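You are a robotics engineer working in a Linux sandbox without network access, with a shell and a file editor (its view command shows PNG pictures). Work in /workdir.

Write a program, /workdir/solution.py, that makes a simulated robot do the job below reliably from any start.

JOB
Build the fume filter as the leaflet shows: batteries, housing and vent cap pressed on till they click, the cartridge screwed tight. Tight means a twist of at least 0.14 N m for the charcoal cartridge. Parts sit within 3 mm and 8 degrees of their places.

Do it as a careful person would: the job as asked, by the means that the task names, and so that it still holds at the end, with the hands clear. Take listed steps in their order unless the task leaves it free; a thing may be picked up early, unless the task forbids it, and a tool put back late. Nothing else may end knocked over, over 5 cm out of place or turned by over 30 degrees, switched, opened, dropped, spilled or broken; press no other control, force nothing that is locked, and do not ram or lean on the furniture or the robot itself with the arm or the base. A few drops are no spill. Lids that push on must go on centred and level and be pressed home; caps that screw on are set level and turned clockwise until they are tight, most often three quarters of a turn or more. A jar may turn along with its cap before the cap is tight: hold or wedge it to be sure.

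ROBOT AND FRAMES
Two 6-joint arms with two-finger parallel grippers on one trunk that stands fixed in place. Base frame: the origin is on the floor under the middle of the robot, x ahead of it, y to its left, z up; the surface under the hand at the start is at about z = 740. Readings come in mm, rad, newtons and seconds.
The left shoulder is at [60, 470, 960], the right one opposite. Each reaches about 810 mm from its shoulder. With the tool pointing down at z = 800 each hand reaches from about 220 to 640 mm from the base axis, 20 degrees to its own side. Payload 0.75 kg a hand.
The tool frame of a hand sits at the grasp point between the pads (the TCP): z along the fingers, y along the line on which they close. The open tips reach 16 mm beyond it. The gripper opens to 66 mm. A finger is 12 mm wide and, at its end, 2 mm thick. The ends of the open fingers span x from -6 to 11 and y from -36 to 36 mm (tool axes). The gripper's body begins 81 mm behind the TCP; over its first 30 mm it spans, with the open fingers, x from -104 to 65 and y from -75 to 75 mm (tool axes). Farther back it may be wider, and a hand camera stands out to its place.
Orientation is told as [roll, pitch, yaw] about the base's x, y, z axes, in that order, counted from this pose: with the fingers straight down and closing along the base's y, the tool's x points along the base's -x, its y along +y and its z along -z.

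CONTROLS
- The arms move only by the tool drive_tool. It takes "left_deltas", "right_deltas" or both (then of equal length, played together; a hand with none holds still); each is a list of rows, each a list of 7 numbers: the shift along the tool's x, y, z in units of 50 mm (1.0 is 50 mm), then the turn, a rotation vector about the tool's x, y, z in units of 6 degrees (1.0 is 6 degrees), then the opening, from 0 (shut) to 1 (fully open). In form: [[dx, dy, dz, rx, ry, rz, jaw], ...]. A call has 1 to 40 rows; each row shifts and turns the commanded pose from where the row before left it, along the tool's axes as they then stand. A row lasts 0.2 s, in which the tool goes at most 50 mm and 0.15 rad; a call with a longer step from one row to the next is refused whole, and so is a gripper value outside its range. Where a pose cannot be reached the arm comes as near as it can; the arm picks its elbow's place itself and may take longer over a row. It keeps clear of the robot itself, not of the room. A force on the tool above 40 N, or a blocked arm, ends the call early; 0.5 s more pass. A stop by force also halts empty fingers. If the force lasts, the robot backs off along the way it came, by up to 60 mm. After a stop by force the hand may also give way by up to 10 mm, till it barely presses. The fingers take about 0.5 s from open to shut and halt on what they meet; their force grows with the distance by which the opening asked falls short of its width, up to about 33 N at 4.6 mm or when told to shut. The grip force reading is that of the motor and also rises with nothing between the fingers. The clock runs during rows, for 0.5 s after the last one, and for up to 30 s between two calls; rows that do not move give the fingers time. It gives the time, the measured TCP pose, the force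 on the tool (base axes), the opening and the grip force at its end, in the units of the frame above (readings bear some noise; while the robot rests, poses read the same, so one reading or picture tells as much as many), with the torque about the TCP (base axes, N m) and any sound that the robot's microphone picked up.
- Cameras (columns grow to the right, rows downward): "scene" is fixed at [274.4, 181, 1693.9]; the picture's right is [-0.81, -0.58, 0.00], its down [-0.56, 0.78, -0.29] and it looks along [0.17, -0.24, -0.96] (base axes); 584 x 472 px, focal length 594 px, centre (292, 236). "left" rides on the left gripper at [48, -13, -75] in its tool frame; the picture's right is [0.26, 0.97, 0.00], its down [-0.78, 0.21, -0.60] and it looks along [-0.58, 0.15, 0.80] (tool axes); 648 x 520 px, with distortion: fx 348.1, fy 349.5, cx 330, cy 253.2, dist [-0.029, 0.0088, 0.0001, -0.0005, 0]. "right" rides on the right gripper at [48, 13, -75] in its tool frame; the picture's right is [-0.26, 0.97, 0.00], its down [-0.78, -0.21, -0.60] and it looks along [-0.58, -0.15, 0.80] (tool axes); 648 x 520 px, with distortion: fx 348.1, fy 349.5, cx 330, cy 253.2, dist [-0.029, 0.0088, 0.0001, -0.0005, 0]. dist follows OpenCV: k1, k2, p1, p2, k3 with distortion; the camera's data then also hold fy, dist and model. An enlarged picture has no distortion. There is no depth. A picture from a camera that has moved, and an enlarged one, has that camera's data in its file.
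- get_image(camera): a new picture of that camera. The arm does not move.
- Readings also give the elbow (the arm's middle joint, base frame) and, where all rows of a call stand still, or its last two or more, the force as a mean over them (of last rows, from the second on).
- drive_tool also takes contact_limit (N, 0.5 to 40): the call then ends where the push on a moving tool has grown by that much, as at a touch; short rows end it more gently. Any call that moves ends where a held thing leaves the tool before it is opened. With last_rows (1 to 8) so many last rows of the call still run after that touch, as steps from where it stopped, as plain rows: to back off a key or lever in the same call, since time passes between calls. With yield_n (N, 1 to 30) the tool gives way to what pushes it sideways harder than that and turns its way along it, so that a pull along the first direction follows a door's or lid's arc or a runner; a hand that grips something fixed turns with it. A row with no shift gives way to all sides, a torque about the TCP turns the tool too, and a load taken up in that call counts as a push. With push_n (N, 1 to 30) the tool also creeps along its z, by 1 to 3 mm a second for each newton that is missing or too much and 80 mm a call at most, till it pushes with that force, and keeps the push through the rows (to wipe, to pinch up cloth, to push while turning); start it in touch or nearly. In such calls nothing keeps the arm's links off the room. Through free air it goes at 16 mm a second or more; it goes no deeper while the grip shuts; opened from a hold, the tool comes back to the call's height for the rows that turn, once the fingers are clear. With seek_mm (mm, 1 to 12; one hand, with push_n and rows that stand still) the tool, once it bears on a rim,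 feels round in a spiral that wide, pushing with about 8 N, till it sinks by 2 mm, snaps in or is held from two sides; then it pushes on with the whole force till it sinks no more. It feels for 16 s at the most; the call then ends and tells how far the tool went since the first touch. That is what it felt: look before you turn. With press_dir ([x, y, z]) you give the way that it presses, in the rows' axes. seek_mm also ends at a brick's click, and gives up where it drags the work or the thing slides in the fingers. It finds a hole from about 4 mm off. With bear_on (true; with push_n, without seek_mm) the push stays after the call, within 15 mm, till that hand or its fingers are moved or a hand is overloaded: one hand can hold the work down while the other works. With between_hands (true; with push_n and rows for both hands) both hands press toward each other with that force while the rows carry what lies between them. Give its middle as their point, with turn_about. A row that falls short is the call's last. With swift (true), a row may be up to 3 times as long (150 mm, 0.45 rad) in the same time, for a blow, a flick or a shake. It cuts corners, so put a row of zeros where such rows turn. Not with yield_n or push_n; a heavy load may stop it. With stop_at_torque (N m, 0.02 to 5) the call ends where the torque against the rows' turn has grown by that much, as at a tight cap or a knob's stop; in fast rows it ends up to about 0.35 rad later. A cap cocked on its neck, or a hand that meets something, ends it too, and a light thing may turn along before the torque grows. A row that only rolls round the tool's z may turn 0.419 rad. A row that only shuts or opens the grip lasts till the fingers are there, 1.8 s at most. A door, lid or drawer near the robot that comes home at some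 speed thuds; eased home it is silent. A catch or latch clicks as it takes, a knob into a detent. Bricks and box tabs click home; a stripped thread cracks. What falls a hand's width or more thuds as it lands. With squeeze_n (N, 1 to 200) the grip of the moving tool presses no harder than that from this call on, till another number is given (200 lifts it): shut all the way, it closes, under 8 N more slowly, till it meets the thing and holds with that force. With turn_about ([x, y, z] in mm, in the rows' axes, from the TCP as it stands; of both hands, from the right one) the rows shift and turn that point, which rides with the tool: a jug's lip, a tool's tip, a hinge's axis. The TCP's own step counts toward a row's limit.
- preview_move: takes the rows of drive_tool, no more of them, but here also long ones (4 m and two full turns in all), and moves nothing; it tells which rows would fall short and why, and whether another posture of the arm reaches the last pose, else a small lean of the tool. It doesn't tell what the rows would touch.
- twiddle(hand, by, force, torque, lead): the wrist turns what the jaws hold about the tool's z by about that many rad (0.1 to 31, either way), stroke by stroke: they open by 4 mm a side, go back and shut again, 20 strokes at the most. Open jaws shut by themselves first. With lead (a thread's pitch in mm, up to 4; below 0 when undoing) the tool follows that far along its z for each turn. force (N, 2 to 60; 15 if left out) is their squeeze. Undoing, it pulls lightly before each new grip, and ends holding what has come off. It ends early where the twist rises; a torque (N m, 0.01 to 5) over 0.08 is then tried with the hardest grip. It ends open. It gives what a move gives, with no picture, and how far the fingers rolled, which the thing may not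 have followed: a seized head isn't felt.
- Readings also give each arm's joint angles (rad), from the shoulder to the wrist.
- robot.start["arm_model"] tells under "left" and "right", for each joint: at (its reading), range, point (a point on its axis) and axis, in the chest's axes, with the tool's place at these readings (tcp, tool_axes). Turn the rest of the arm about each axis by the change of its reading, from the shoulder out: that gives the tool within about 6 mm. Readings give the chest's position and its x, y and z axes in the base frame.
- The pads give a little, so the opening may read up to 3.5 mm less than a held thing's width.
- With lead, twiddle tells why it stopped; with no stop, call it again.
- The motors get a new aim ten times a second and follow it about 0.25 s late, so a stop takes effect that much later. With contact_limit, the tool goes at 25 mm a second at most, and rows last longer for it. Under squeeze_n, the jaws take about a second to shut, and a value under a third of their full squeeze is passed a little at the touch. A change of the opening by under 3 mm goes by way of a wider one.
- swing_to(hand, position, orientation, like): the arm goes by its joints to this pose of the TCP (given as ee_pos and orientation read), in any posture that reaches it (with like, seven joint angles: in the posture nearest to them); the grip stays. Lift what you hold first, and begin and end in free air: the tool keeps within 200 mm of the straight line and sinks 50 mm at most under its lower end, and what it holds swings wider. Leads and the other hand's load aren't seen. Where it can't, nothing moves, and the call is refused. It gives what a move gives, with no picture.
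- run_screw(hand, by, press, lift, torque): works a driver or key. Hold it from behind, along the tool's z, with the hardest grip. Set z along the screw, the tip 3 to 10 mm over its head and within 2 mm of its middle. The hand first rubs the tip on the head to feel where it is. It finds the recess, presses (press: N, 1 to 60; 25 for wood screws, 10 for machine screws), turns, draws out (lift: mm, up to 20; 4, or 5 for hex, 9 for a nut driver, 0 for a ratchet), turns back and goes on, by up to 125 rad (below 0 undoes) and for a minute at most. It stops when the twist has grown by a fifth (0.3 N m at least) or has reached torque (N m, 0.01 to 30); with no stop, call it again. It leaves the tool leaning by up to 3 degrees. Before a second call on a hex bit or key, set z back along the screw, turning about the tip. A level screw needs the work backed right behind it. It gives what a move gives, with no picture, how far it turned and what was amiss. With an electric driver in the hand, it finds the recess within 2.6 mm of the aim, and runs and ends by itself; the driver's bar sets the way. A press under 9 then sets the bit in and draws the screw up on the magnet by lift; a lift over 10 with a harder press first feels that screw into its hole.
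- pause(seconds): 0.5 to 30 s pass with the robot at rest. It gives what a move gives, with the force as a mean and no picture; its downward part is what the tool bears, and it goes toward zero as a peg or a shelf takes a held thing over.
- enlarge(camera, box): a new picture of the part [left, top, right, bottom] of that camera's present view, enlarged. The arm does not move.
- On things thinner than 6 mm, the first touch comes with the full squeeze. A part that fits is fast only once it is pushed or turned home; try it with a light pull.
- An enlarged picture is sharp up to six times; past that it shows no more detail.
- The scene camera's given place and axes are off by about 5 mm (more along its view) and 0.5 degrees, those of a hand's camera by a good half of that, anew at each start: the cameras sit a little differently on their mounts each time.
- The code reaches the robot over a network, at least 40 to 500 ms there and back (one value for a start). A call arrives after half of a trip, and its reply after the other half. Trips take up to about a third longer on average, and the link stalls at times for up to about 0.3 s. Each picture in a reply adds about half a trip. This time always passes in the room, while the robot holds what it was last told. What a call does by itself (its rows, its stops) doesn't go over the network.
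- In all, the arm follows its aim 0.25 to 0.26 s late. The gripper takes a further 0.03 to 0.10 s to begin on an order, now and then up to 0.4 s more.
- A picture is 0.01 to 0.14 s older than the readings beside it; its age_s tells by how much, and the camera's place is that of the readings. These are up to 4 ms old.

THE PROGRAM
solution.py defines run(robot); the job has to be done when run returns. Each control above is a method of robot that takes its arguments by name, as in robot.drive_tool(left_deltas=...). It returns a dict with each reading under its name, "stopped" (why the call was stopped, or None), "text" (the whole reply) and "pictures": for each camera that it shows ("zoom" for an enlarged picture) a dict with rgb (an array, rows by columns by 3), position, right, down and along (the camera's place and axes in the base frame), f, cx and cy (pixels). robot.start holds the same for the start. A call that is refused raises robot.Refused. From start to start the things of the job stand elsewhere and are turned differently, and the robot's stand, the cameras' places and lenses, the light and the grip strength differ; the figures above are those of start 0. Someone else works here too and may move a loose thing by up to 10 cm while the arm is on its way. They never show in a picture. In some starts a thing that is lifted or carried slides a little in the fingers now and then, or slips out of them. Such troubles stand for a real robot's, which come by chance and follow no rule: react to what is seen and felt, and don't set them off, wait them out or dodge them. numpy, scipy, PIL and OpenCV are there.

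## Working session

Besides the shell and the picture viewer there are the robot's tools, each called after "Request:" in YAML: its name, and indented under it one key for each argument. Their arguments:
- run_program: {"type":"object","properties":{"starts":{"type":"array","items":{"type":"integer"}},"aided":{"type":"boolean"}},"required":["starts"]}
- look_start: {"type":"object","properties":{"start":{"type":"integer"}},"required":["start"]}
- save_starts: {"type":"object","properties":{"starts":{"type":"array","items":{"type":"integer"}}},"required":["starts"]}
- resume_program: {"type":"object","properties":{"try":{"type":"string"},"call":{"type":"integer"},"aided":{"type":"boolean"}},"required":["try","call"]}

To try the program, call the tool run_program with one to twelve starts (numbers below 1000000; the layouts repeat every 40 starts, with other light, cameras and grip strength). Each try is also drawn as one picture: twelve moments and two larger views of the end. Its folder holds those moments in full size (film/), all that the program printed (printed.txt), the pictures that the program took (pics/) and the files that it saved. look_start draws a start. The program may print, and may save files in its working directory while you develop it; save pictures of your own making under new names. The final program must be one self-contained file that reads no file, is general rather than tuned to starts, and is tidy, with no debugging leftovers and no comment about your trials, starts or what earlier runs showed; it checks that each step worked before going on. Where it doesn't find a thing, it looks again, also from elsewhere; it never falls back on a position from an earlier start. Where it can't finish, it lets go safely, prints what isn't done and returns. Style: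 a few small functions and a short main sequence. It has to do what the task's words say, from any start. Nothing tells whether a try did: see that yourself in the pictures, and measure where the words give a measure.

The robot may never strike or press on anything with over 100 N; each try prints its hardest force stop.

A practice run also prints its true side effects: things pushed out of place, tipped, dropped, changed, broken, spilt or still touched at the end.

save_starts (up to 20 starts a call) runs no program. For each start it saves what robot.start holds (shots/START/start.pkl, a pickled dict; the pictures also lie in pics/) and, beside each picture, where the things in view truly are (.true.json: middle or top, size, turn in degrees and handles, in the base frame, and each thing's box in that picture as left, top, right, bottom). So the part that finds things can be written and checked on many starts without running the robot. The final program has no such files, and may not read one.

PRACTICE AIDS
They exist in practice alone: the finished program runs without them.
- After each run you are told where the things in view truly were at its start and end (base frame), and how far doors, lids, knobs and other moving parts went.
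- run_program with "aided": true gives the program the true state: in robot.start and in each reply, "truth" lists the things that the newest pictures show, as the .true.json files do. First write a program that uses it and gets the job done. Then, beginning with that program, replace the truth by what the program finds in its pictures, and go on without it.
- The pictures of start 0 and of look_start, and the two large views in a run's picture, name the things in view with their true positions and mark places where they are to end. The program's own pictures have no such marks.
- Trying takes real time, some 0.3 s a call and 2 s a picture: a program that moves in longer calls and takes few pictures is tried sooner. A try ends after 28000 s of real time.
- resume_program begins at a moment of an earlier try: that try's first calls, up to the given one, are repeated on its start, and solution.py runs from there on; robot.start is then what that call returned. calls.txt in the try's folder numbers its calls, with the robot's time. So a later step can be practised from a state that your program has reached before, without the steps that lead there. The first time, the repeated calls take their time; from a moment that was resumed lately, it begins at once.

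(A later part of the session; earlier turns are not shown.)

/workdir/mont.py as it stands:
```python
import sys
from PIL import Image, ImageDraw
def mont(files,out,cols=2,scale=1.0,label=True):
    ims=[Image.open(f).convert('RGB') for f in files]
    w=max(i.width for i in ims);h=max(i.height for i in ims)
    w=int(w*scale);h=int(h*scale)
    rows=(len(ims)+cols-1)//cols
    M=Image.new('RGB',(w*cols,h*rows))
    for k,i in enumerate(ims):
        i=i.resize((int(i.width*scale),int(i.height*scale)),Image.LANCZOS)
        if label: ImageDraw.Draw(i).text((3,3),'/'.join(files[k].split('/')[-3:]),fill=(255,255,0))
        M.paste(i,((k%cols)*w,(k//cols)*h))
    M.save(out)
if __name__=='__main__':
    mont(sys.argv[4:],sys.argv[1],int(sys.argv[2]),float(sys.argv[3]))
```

```bash
cd /workdir; python3 mont.py tmp/a.png 3 1 runs/003_start0/pics/{004_scene,006_left,009_left,011_left,052_left,054_left,057_left,061_left,064_left}.png; python3 -c "
import pickle
L=pickle.load(open('runs/003_start0/log.pkl','rb'))
print(L[0].keys()); print(L[4]['pictures']['left'] | {'rgb':0}, L[4]['taken'], L[3]['left_ee_pos'],L[3]['left_orientation'])"
```

```text
dict_keys(['stopped', 'text', 'clock', 'left_ee_pos', 'left_orientation', 'left_contact_force', 'left_wrist_torque', 'left_gripper_width', 'left_grasp_force', 'left_joint angles', 'left_elbow', 'right_ee_pos', 'right_orientation', 'right_contact_force', 'right_wrist_torque', 'right_gripper_width', 'right_grasp_force', 'right_joint angles', 'right_elbow', "right joints allow a turn about the tool's z of", 'chest position', 'chest axes', 'truth', 'pictures'])
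{'position': array([377.7,  77.6, 976.9]), 'right': array([-0.2597,  0.9657, -0.0048]), 'down': array([0.7781, 0.2121, 0.5913]), 'along': array([ 0.5721,  0.1498, -0.8065]), 'f': 348.1, 'cx': 330.0, 'cy': 253.2, 'fy': 349.5, 'dist': array([-0.029 ,  0.0088,  0.0001, -0.0005,  0.    ]), 'model': 'radial', 'age_s': 0.027, 'rgb': 0}  [425.1, 90.2, 901.2] [-0.007, 0.006, 0.003]
```

View /workdir/tmp/a.png

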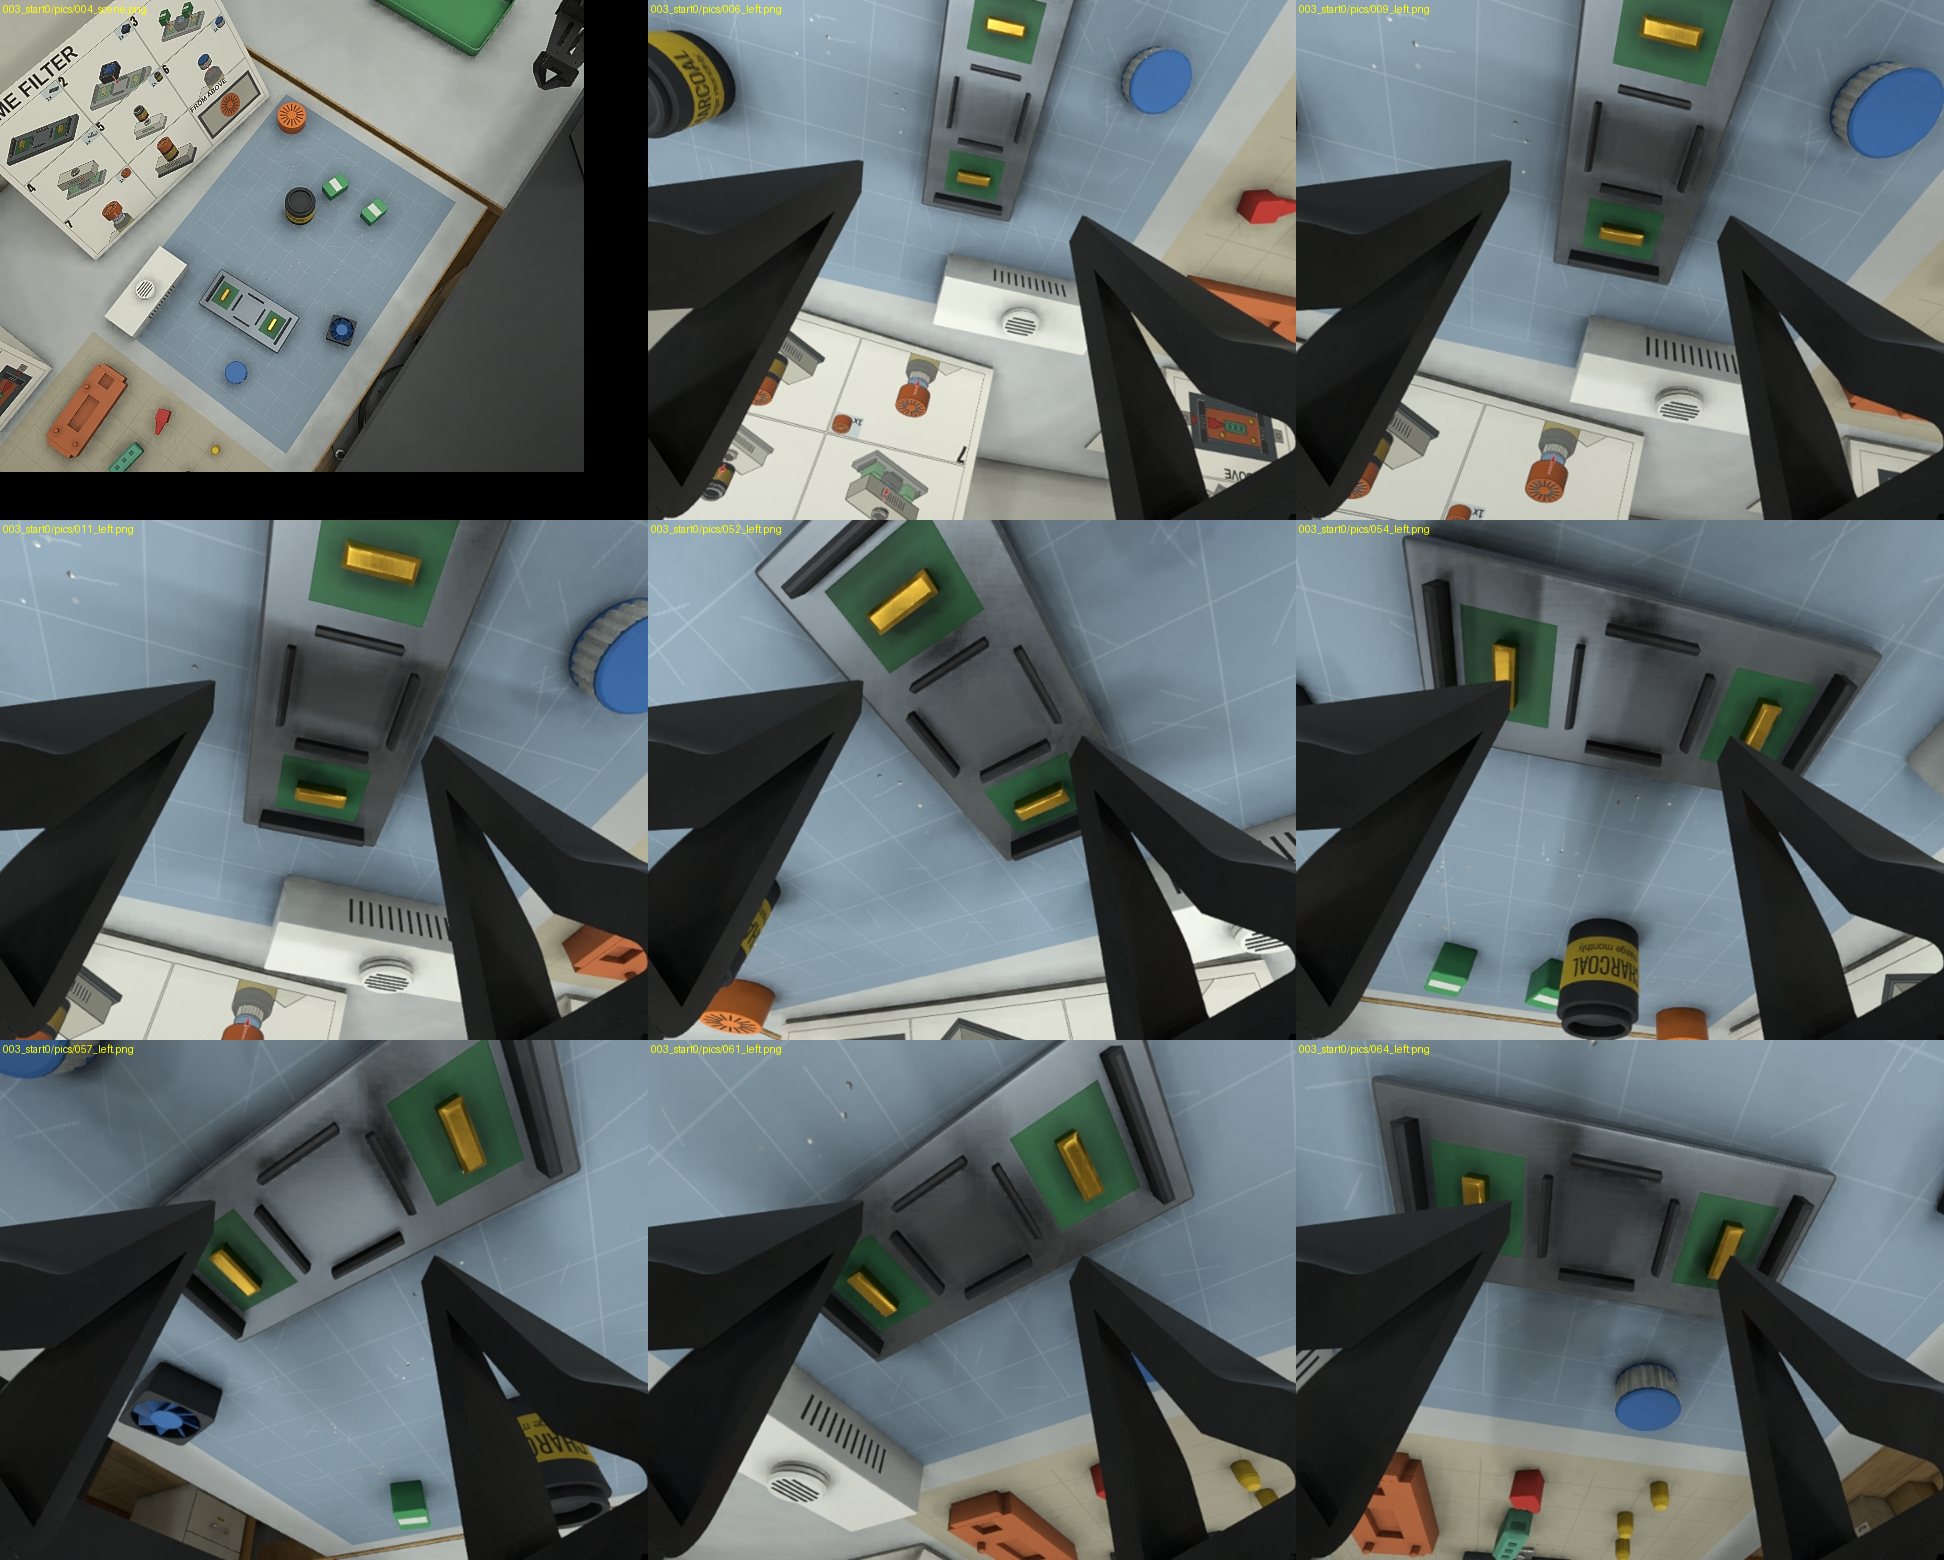

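```bash
cd /workdir; cat > solution.py <<'EOF'
import numpy as np, pickle, time, os
from scipy.spatial.transform import Rotation as Ro
R0=np.diag([-1.,1,-1])
def rot(o): return Ro.from_euler('xyz',o).as_matrix()@R0
def pose(r,h): return np.array(r[h+'_ee_pos'],float), rot(r[h+'_orientation'])
def rows(p0,Ra,p1,Rb,jaw,step=25,ang=.12,n=None):
    w=Ro.from_matrix(Ra.T@Rb).as_rotvec()
    n=n or max(1,int(np.ceil(max(np.linalg.norm(p1-p0)/step,np.linalg.norm(w)/ang))))
    out=[];R=Ra
    for i in range(n):
        out.append(list(R.T@(p1-p0)/n/50)+list(np.degrees(w/n)/6)+[jaw])
        R=R@Ro.from_rotvec(w/n).as_matrix()
    return [[float(v) for v in r] for r in out]
LOG=[]
def run(robot):
    cmd={h:pose(robot.start,h) for h in ('left','right')}
    last={}
    def go(h,p,o,jaw=1,show=False,**k):
        p=np.array(p,float);R=rot(np.radians(o))
        r=robot.drive_tool(**{h+'_deltas':rows(*cmd[h],p,R,jaw)+[[0,0,0,0,0,0,jaw]]*2},**k)
        cmd[h]=(p,R);last['r']=r
        return r
    def pic(c,tag):
        r=robot.get_image(camera=c);LOG.append((tag,c,r['pictures'][c],last.get('r')));return r
    def zoom(c,box,tag):
        r=robot.enlarge(camera=c,box=[int(v) for v in box]);LOG.append((tag,c+'z',r['pictures']['zoom'],last.get('r')));return r
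    go('right',[250,-400,1000],[0,0,0])
    go('left',[250,400,1000],[0,0,0])
    r=pic('scene','all');c=r['pictures']['scene']
    T={t['name']:t for t in robot.start['truth']}
    for n in ['filter chassis','filter fan','dust filter','battery pack','filter housing','charcoal cartridge','vent cap']:
        d=np.array(T[n]['centre'])-c['position'];z=d@c['along'];u=c['cx']+c['f']*(d@c['right'])/z;v=c['cy']+c['f']*(d@c['down'])/z
        w=60 if max(T[n]['size'])>100 else 48
        zoom('scene',[u-w,v-w*.81,u+w,v+w*.81],n)
    for n,h,z in [('filter chassis','left',830),('filter fan','left',790),('dust filter','left',790),('filter housing','left',830),('battery pack','right',800),('charcoal cartridge','right',830),('vent cap','right',800)]:
        p=np.array(T[n]['centre']);
        go(h,[p[0],p[1],900],[0,0,0])
        for yaw in ([-130,-60,10,80] if h=='left' else [130,60,-10,-80]):
            d=np.array([np.cos(np.radians(yaw)),np.sin(np.radians(yaw))])*(z-p[2])*.5
            go(h,[p[0]-d[0],p[1]-d[1],z+15],[0,0,yaw]);pic(h,n)
        go(h,[p[0],p[1],900],[0,0,0])
        if n=='filter housing':
            for j in (.6,.3,0,1):
                go('left',[400,200,900],[0,0,0],j);pic('left','jaw%.1f'%j)
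            go('left',[250,400,1000],[0,0,0])
    for j in (.6,.3,0,1):
        go('right',[400,-200,900],[0,0,0],j);pic('right','jaw%.1f'%j)
    pickle.dump(LOG,open('log.pkl','wb'))
EOF
```

```text
(no output)
```

Request:
run_program:
  starts: [0]
  aided: true

```text
start 0: the program ran to its end; ended at 194 s after 97 calls; force stops 0; side effects: none; picture: runs/004_start0/film.png
truly, at the start (base frame, mm): filter chassis middle [424.0, 88.0, 750.0], turned -176.0 degrees; filter fan middle [285.0, 28.0, 750.0], turned 108.0 degrees; dust filter middle [381.0, 178.0, 750.0], turned -50.0 degrees; battery pack middle [353.0, -168.0, 751.0], turned 166.0 degrees; battery pack middle [431.0, -168.0, 751.0], turned 161.0 degrees; filter housing middle [572.0, 159.0, 760.0], turned 91.0 degrees; charcoal cartridge middle [457.0, -100.0, 768.0], turned -93.0 degrees; vent cap middle [567.0, -230.0, 752.0], turned 59.0 degrees; locating cone middle [338.0, 287.0, 748.0], turned 90.0 degrees; locating cone middle [350.0, 341.0, 748.0], turned 90.0 degrees; pouring gate middle [430.0, 303.0, 749.0], turned -70.0 degrees; locating cone middle [338.0, 395.0, 748.0], turned 90.0 degrees; filter leaflet middle [749.0, -52.0, 873.0], turned -97.0 degrees; printed tram middle [438.0, 375.0, 751.0], turned -98.0 degrees
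truly, at the end (base frame, mm): filter chassis middle [424.0, 88.0, 750.0], turned -176.0 degrees; filter fan middle [285.0, 28.0, 750.0], turned 108.0 degrees; dust filter middle [381.0, 178.0, 750.0], turned -50.0 degrees; battery pack middle [353.0, -168.0, 751.0], turned 166.0 degrees; battery pack middle [431.0, -168.0, 751.0], turned 161.0 degrees; filter housing middle [572.0, 159.0, 760.0], turned 91.0 degrees; charcoal cartridge middle [457.0, -100.0, 768.0], turned -93.0 degrees; vent cap middle [567.0, -230.0, 752.0], turned 59.0 degrees; locating cone middle [338.0, 395.0, 748.0], turned 90.0 degrees; locating cone middle [350.0, 341.0, 748.0], turned 90.0 degrees; locating cone middle [338.0, 287.0, 748.0], turned 90.0 degrees; printed tram middle [438.0, 375.0, 751.0], turned -98.0 degrees; pouring gate middle [430.0, 303.0, 749.0], turned -70.0 degrees; filter leaflet middle [749.0, -52.0, 873.0], turned -97.0 degrees; parting bed middle [533.0, 355.0, 751.0], turned -87.0 degrees; scrap tray middle [496.0, -605.0, 753.0], turned 0.0 degrees
```

```bash
cd /workdir; python3 - <<'EOF'
import pickle,numpy as np
from PIL import Image
L=pickle.load(open('runs/004_start0/log.pkl','rb'))
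for i,l in enumerate(L): print(i,l[0],l[1],end=' | ')
def m(idx,out,cols,crop=None,s=1):
    ims=[Image.fromarray(L[i][2]['rgb']) for i in idx]
    if crop: ims=[i.crop(crop) for i in ims]
    w,h=ims[0].size;w=int(w*s);h=int(h*s)
    M=Image.new('RGB',(w*cols,h*((len(ims)+cols-1)//cols)))
    for k,i in enumerate(ims): M.paste(i.resize((w,h),Image.LANCZOS),(k%cols*w,k//cols*h))
    M.save(out)
m([1,2,3,4,5,6,7],'tmp/a.png',3)
m([12,13,14,15,16,17,18,19,28,29,30,31,32,33,34,35,36,37,38,39],'tmp/b.png',4,(150,40,510,330),1.2)
EOF
```

```text
0 all scene | 1 filter chassis scenez | 2 filter fan scenez | 3 dust filter scenez | 4 battery pack scenez | 5 filter housing scenez | 6 charcoal cartridge scenez | 7 vent cap scenez | 8 filter chassis left | 9 filter chassis left | 10 filter chassis left | 11 filter chassis left | 12 filter fan left | 13 filter fan left | 14 filter fan left | 15 filter fan left | 16 dust filter left | 17 dust filter left | 18 dust filter left | 19 dust filter left | 20 filter housing left | 21 filter housing left | 22 filter housing left | 23 filter housing left | 24 jaw0.6 left | 25 jaw0.3 left | 26 jaw0.0 left | 27 jaw1.0 left | 28 battery pack right | 29 battery pack right | 30 battery pack right | 31 battery pack right | 32 charcoal cartridge right | 33 charcoal cartridge right | 34 charcoal cartridge right | 35 charcoal cartridge right | 36 vent cap right | 37 vent cap right | 38 vent cap right | 39 vent cap right | 40 jaw0.6 right | 41 jaw0.3 right | 42 jaw0.0 right | 43 jaw1.0 right | 
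```

View /workdir/tmp/a.png

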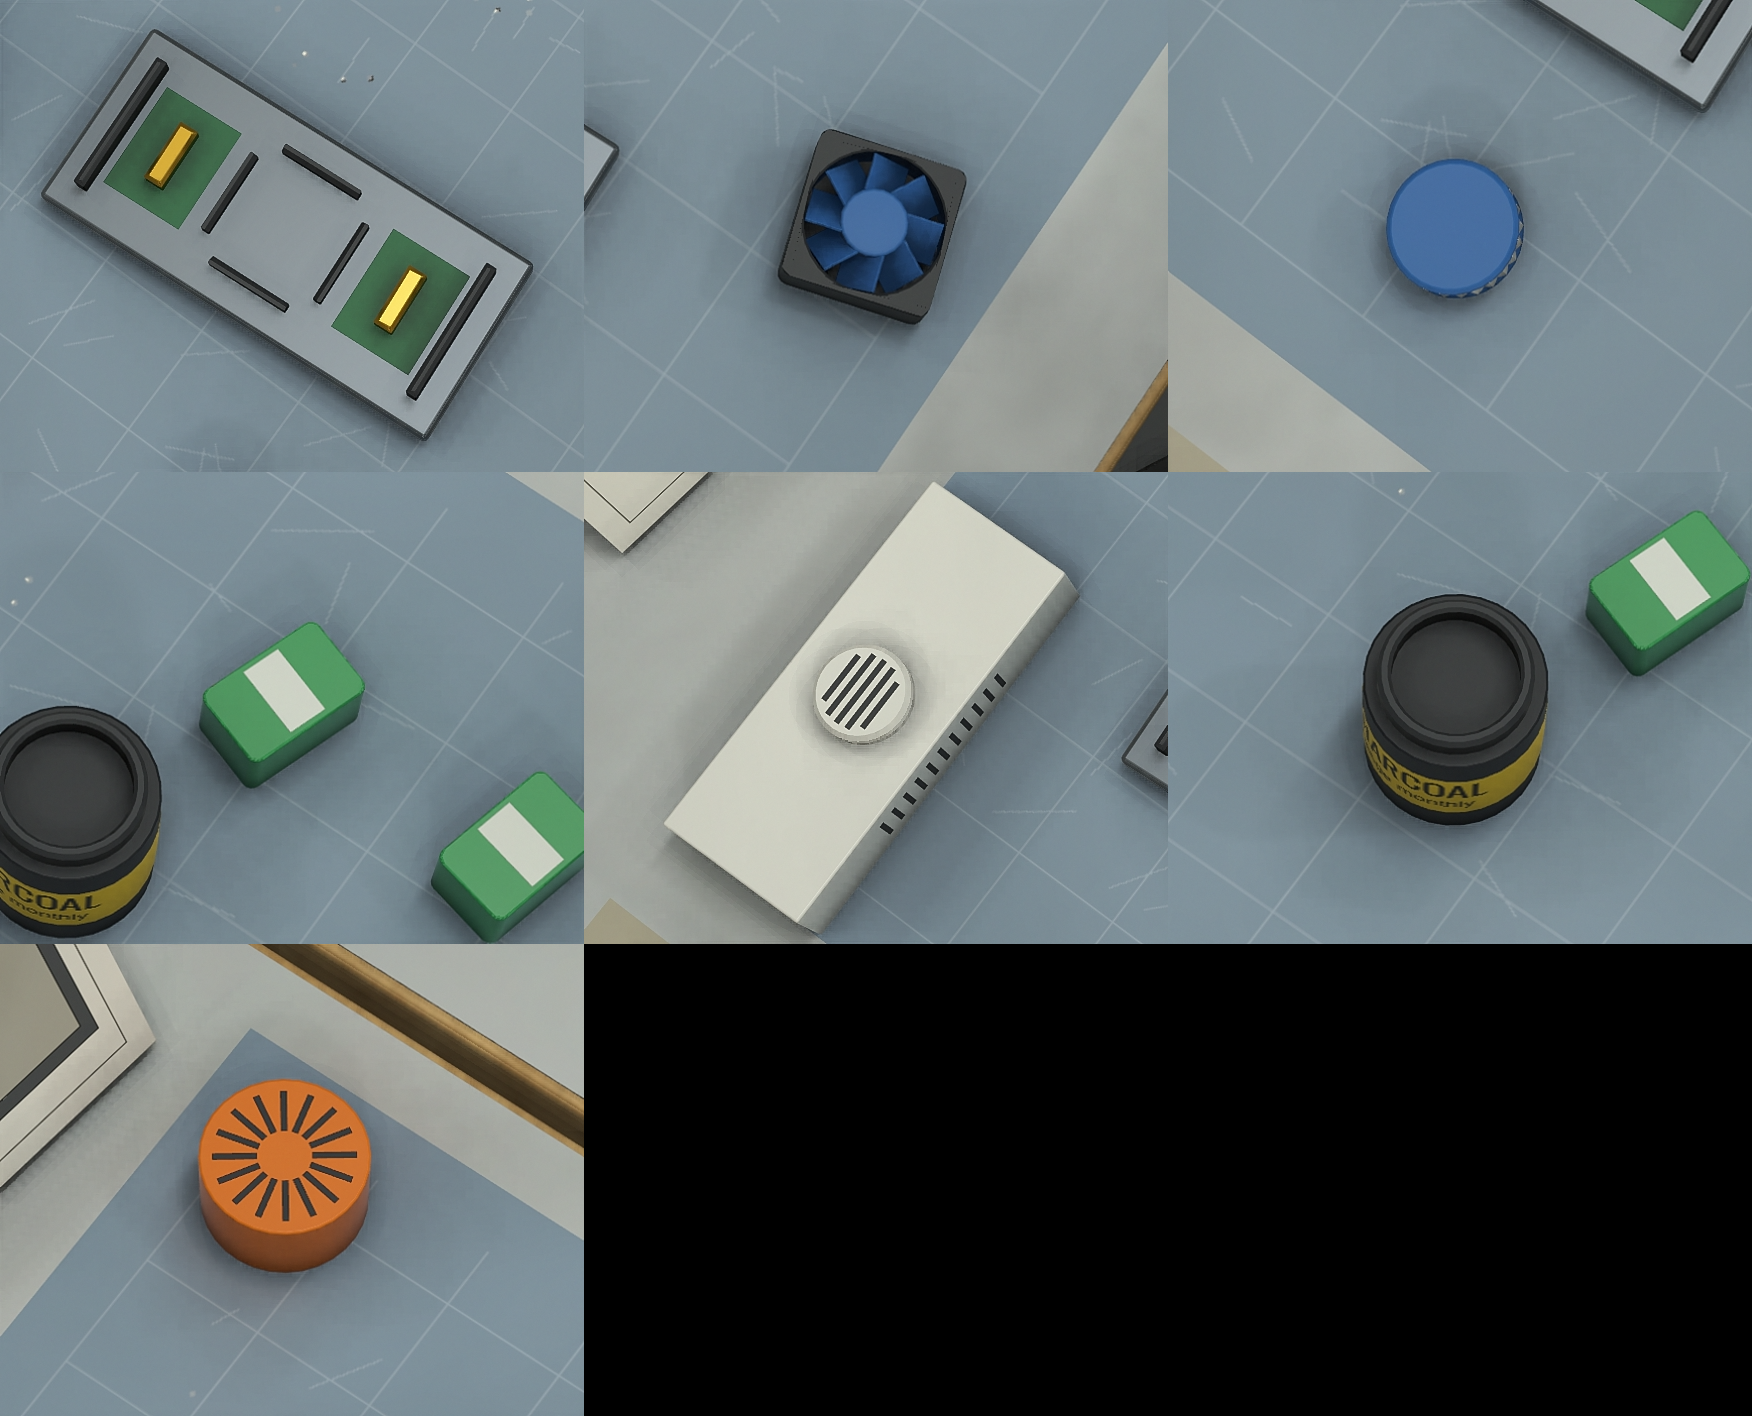

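View /workdir/tmp/b.png

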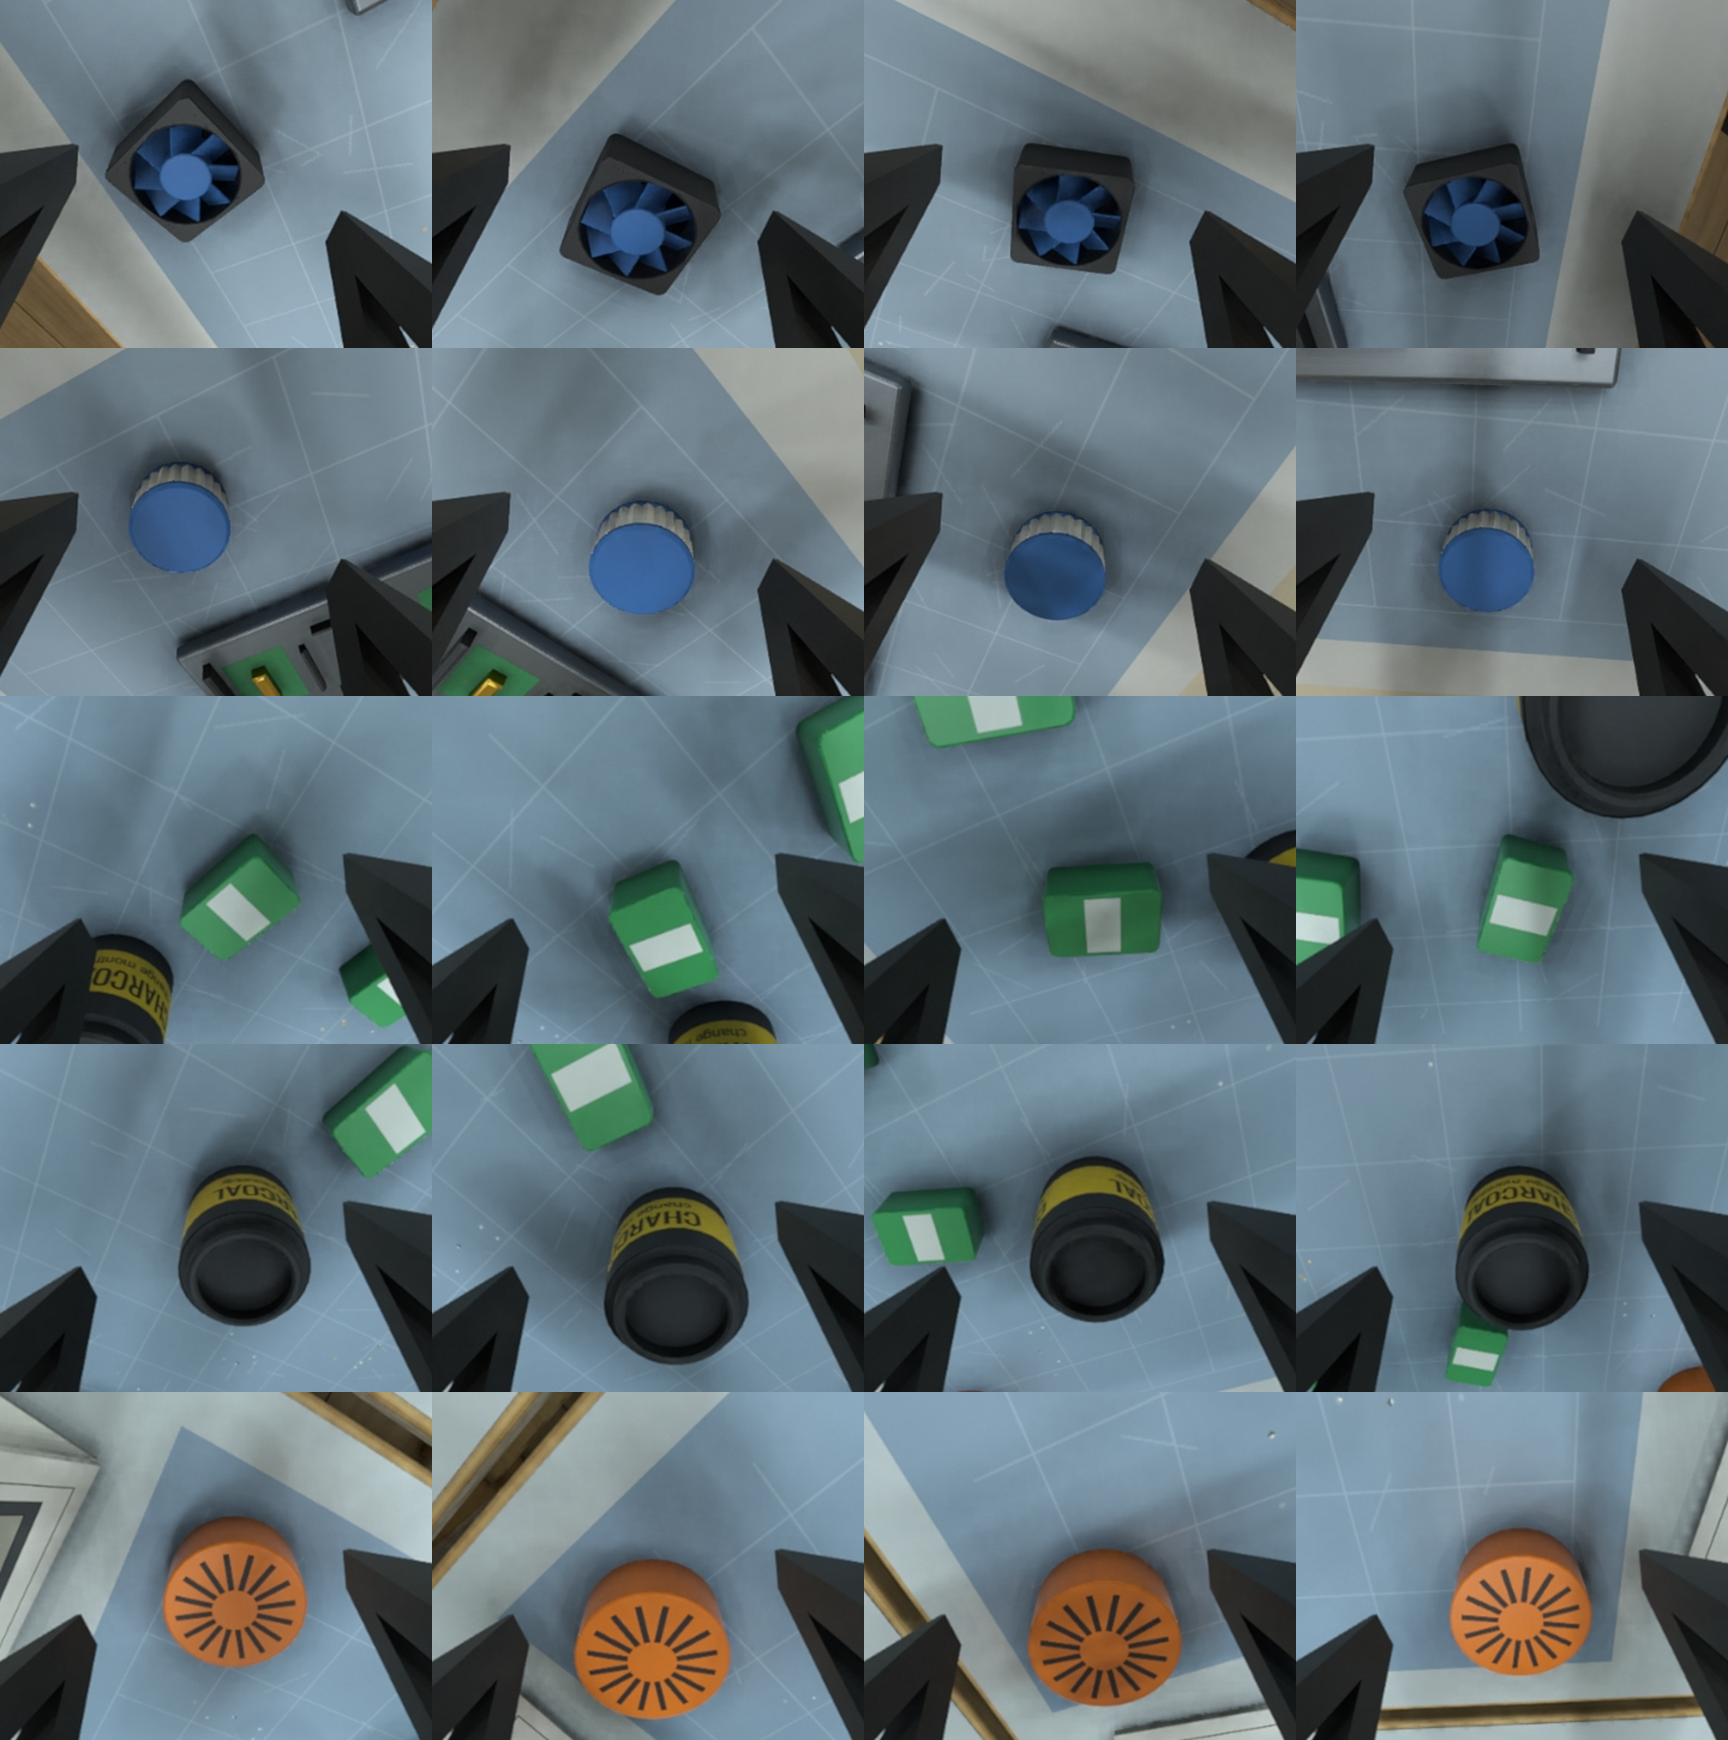

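```bash
cd /workdir
python3 - <<'EOF'
import pickle,numpy as np,cv2
L=pickle.load(open('runs/004_start0/log.pkl','rb'))
def rect(c,ctr,yaw,z,w,h,s=6):
    X,Y=np.meshgrid(np.arange(-w*s,w*s)/s,np.arange(h*s,-h*s,-1)/s)
    a=np.radians(yaw)
    P=np.stack([ctr[0]+X*np.cos(a)-Y*np.sin(a),ctr[1]+X*np.sin(a)+Y*np.cos(a),X*0+z],-1)-c['position']
    Z=P@c['along'];u=c['cx']+c['f']*(P@c['right'])/Z;v=c['cy']+c['f']*(P@c['down'])/Z
    im=cv2.remap(c['rgb'],u.astype('f4'),v.astype('f4'),cv2.INTER_CUBIC)
    for x in range(-w//10*10,w,10):
        cv2.line(im,((x+w)*s,0),((x+w)*s,8),(255,0,0));cv2.putText(im,str(x),((x+w)*s,20),0,.35,(255,0,0))
    return im
a=rect(L[1][2],(424+3,88-3),-176,748,90,50)
b=rect(L[5][2],(572+3,159-3),91,771,90,50)
cv2.imwrite('tmp/a.png',np.vstack([a,b])[...,::-1])
ims=[L[i][2]['rgb'] for i in (20,21,22,24,25,26)]
cv2.imwrite('tmp/b.png',np.vstack([np.hstack(ims[:3]),np.hstack(ims[3:])])[...,::-1])
EOF
```

```text
(no output)
```

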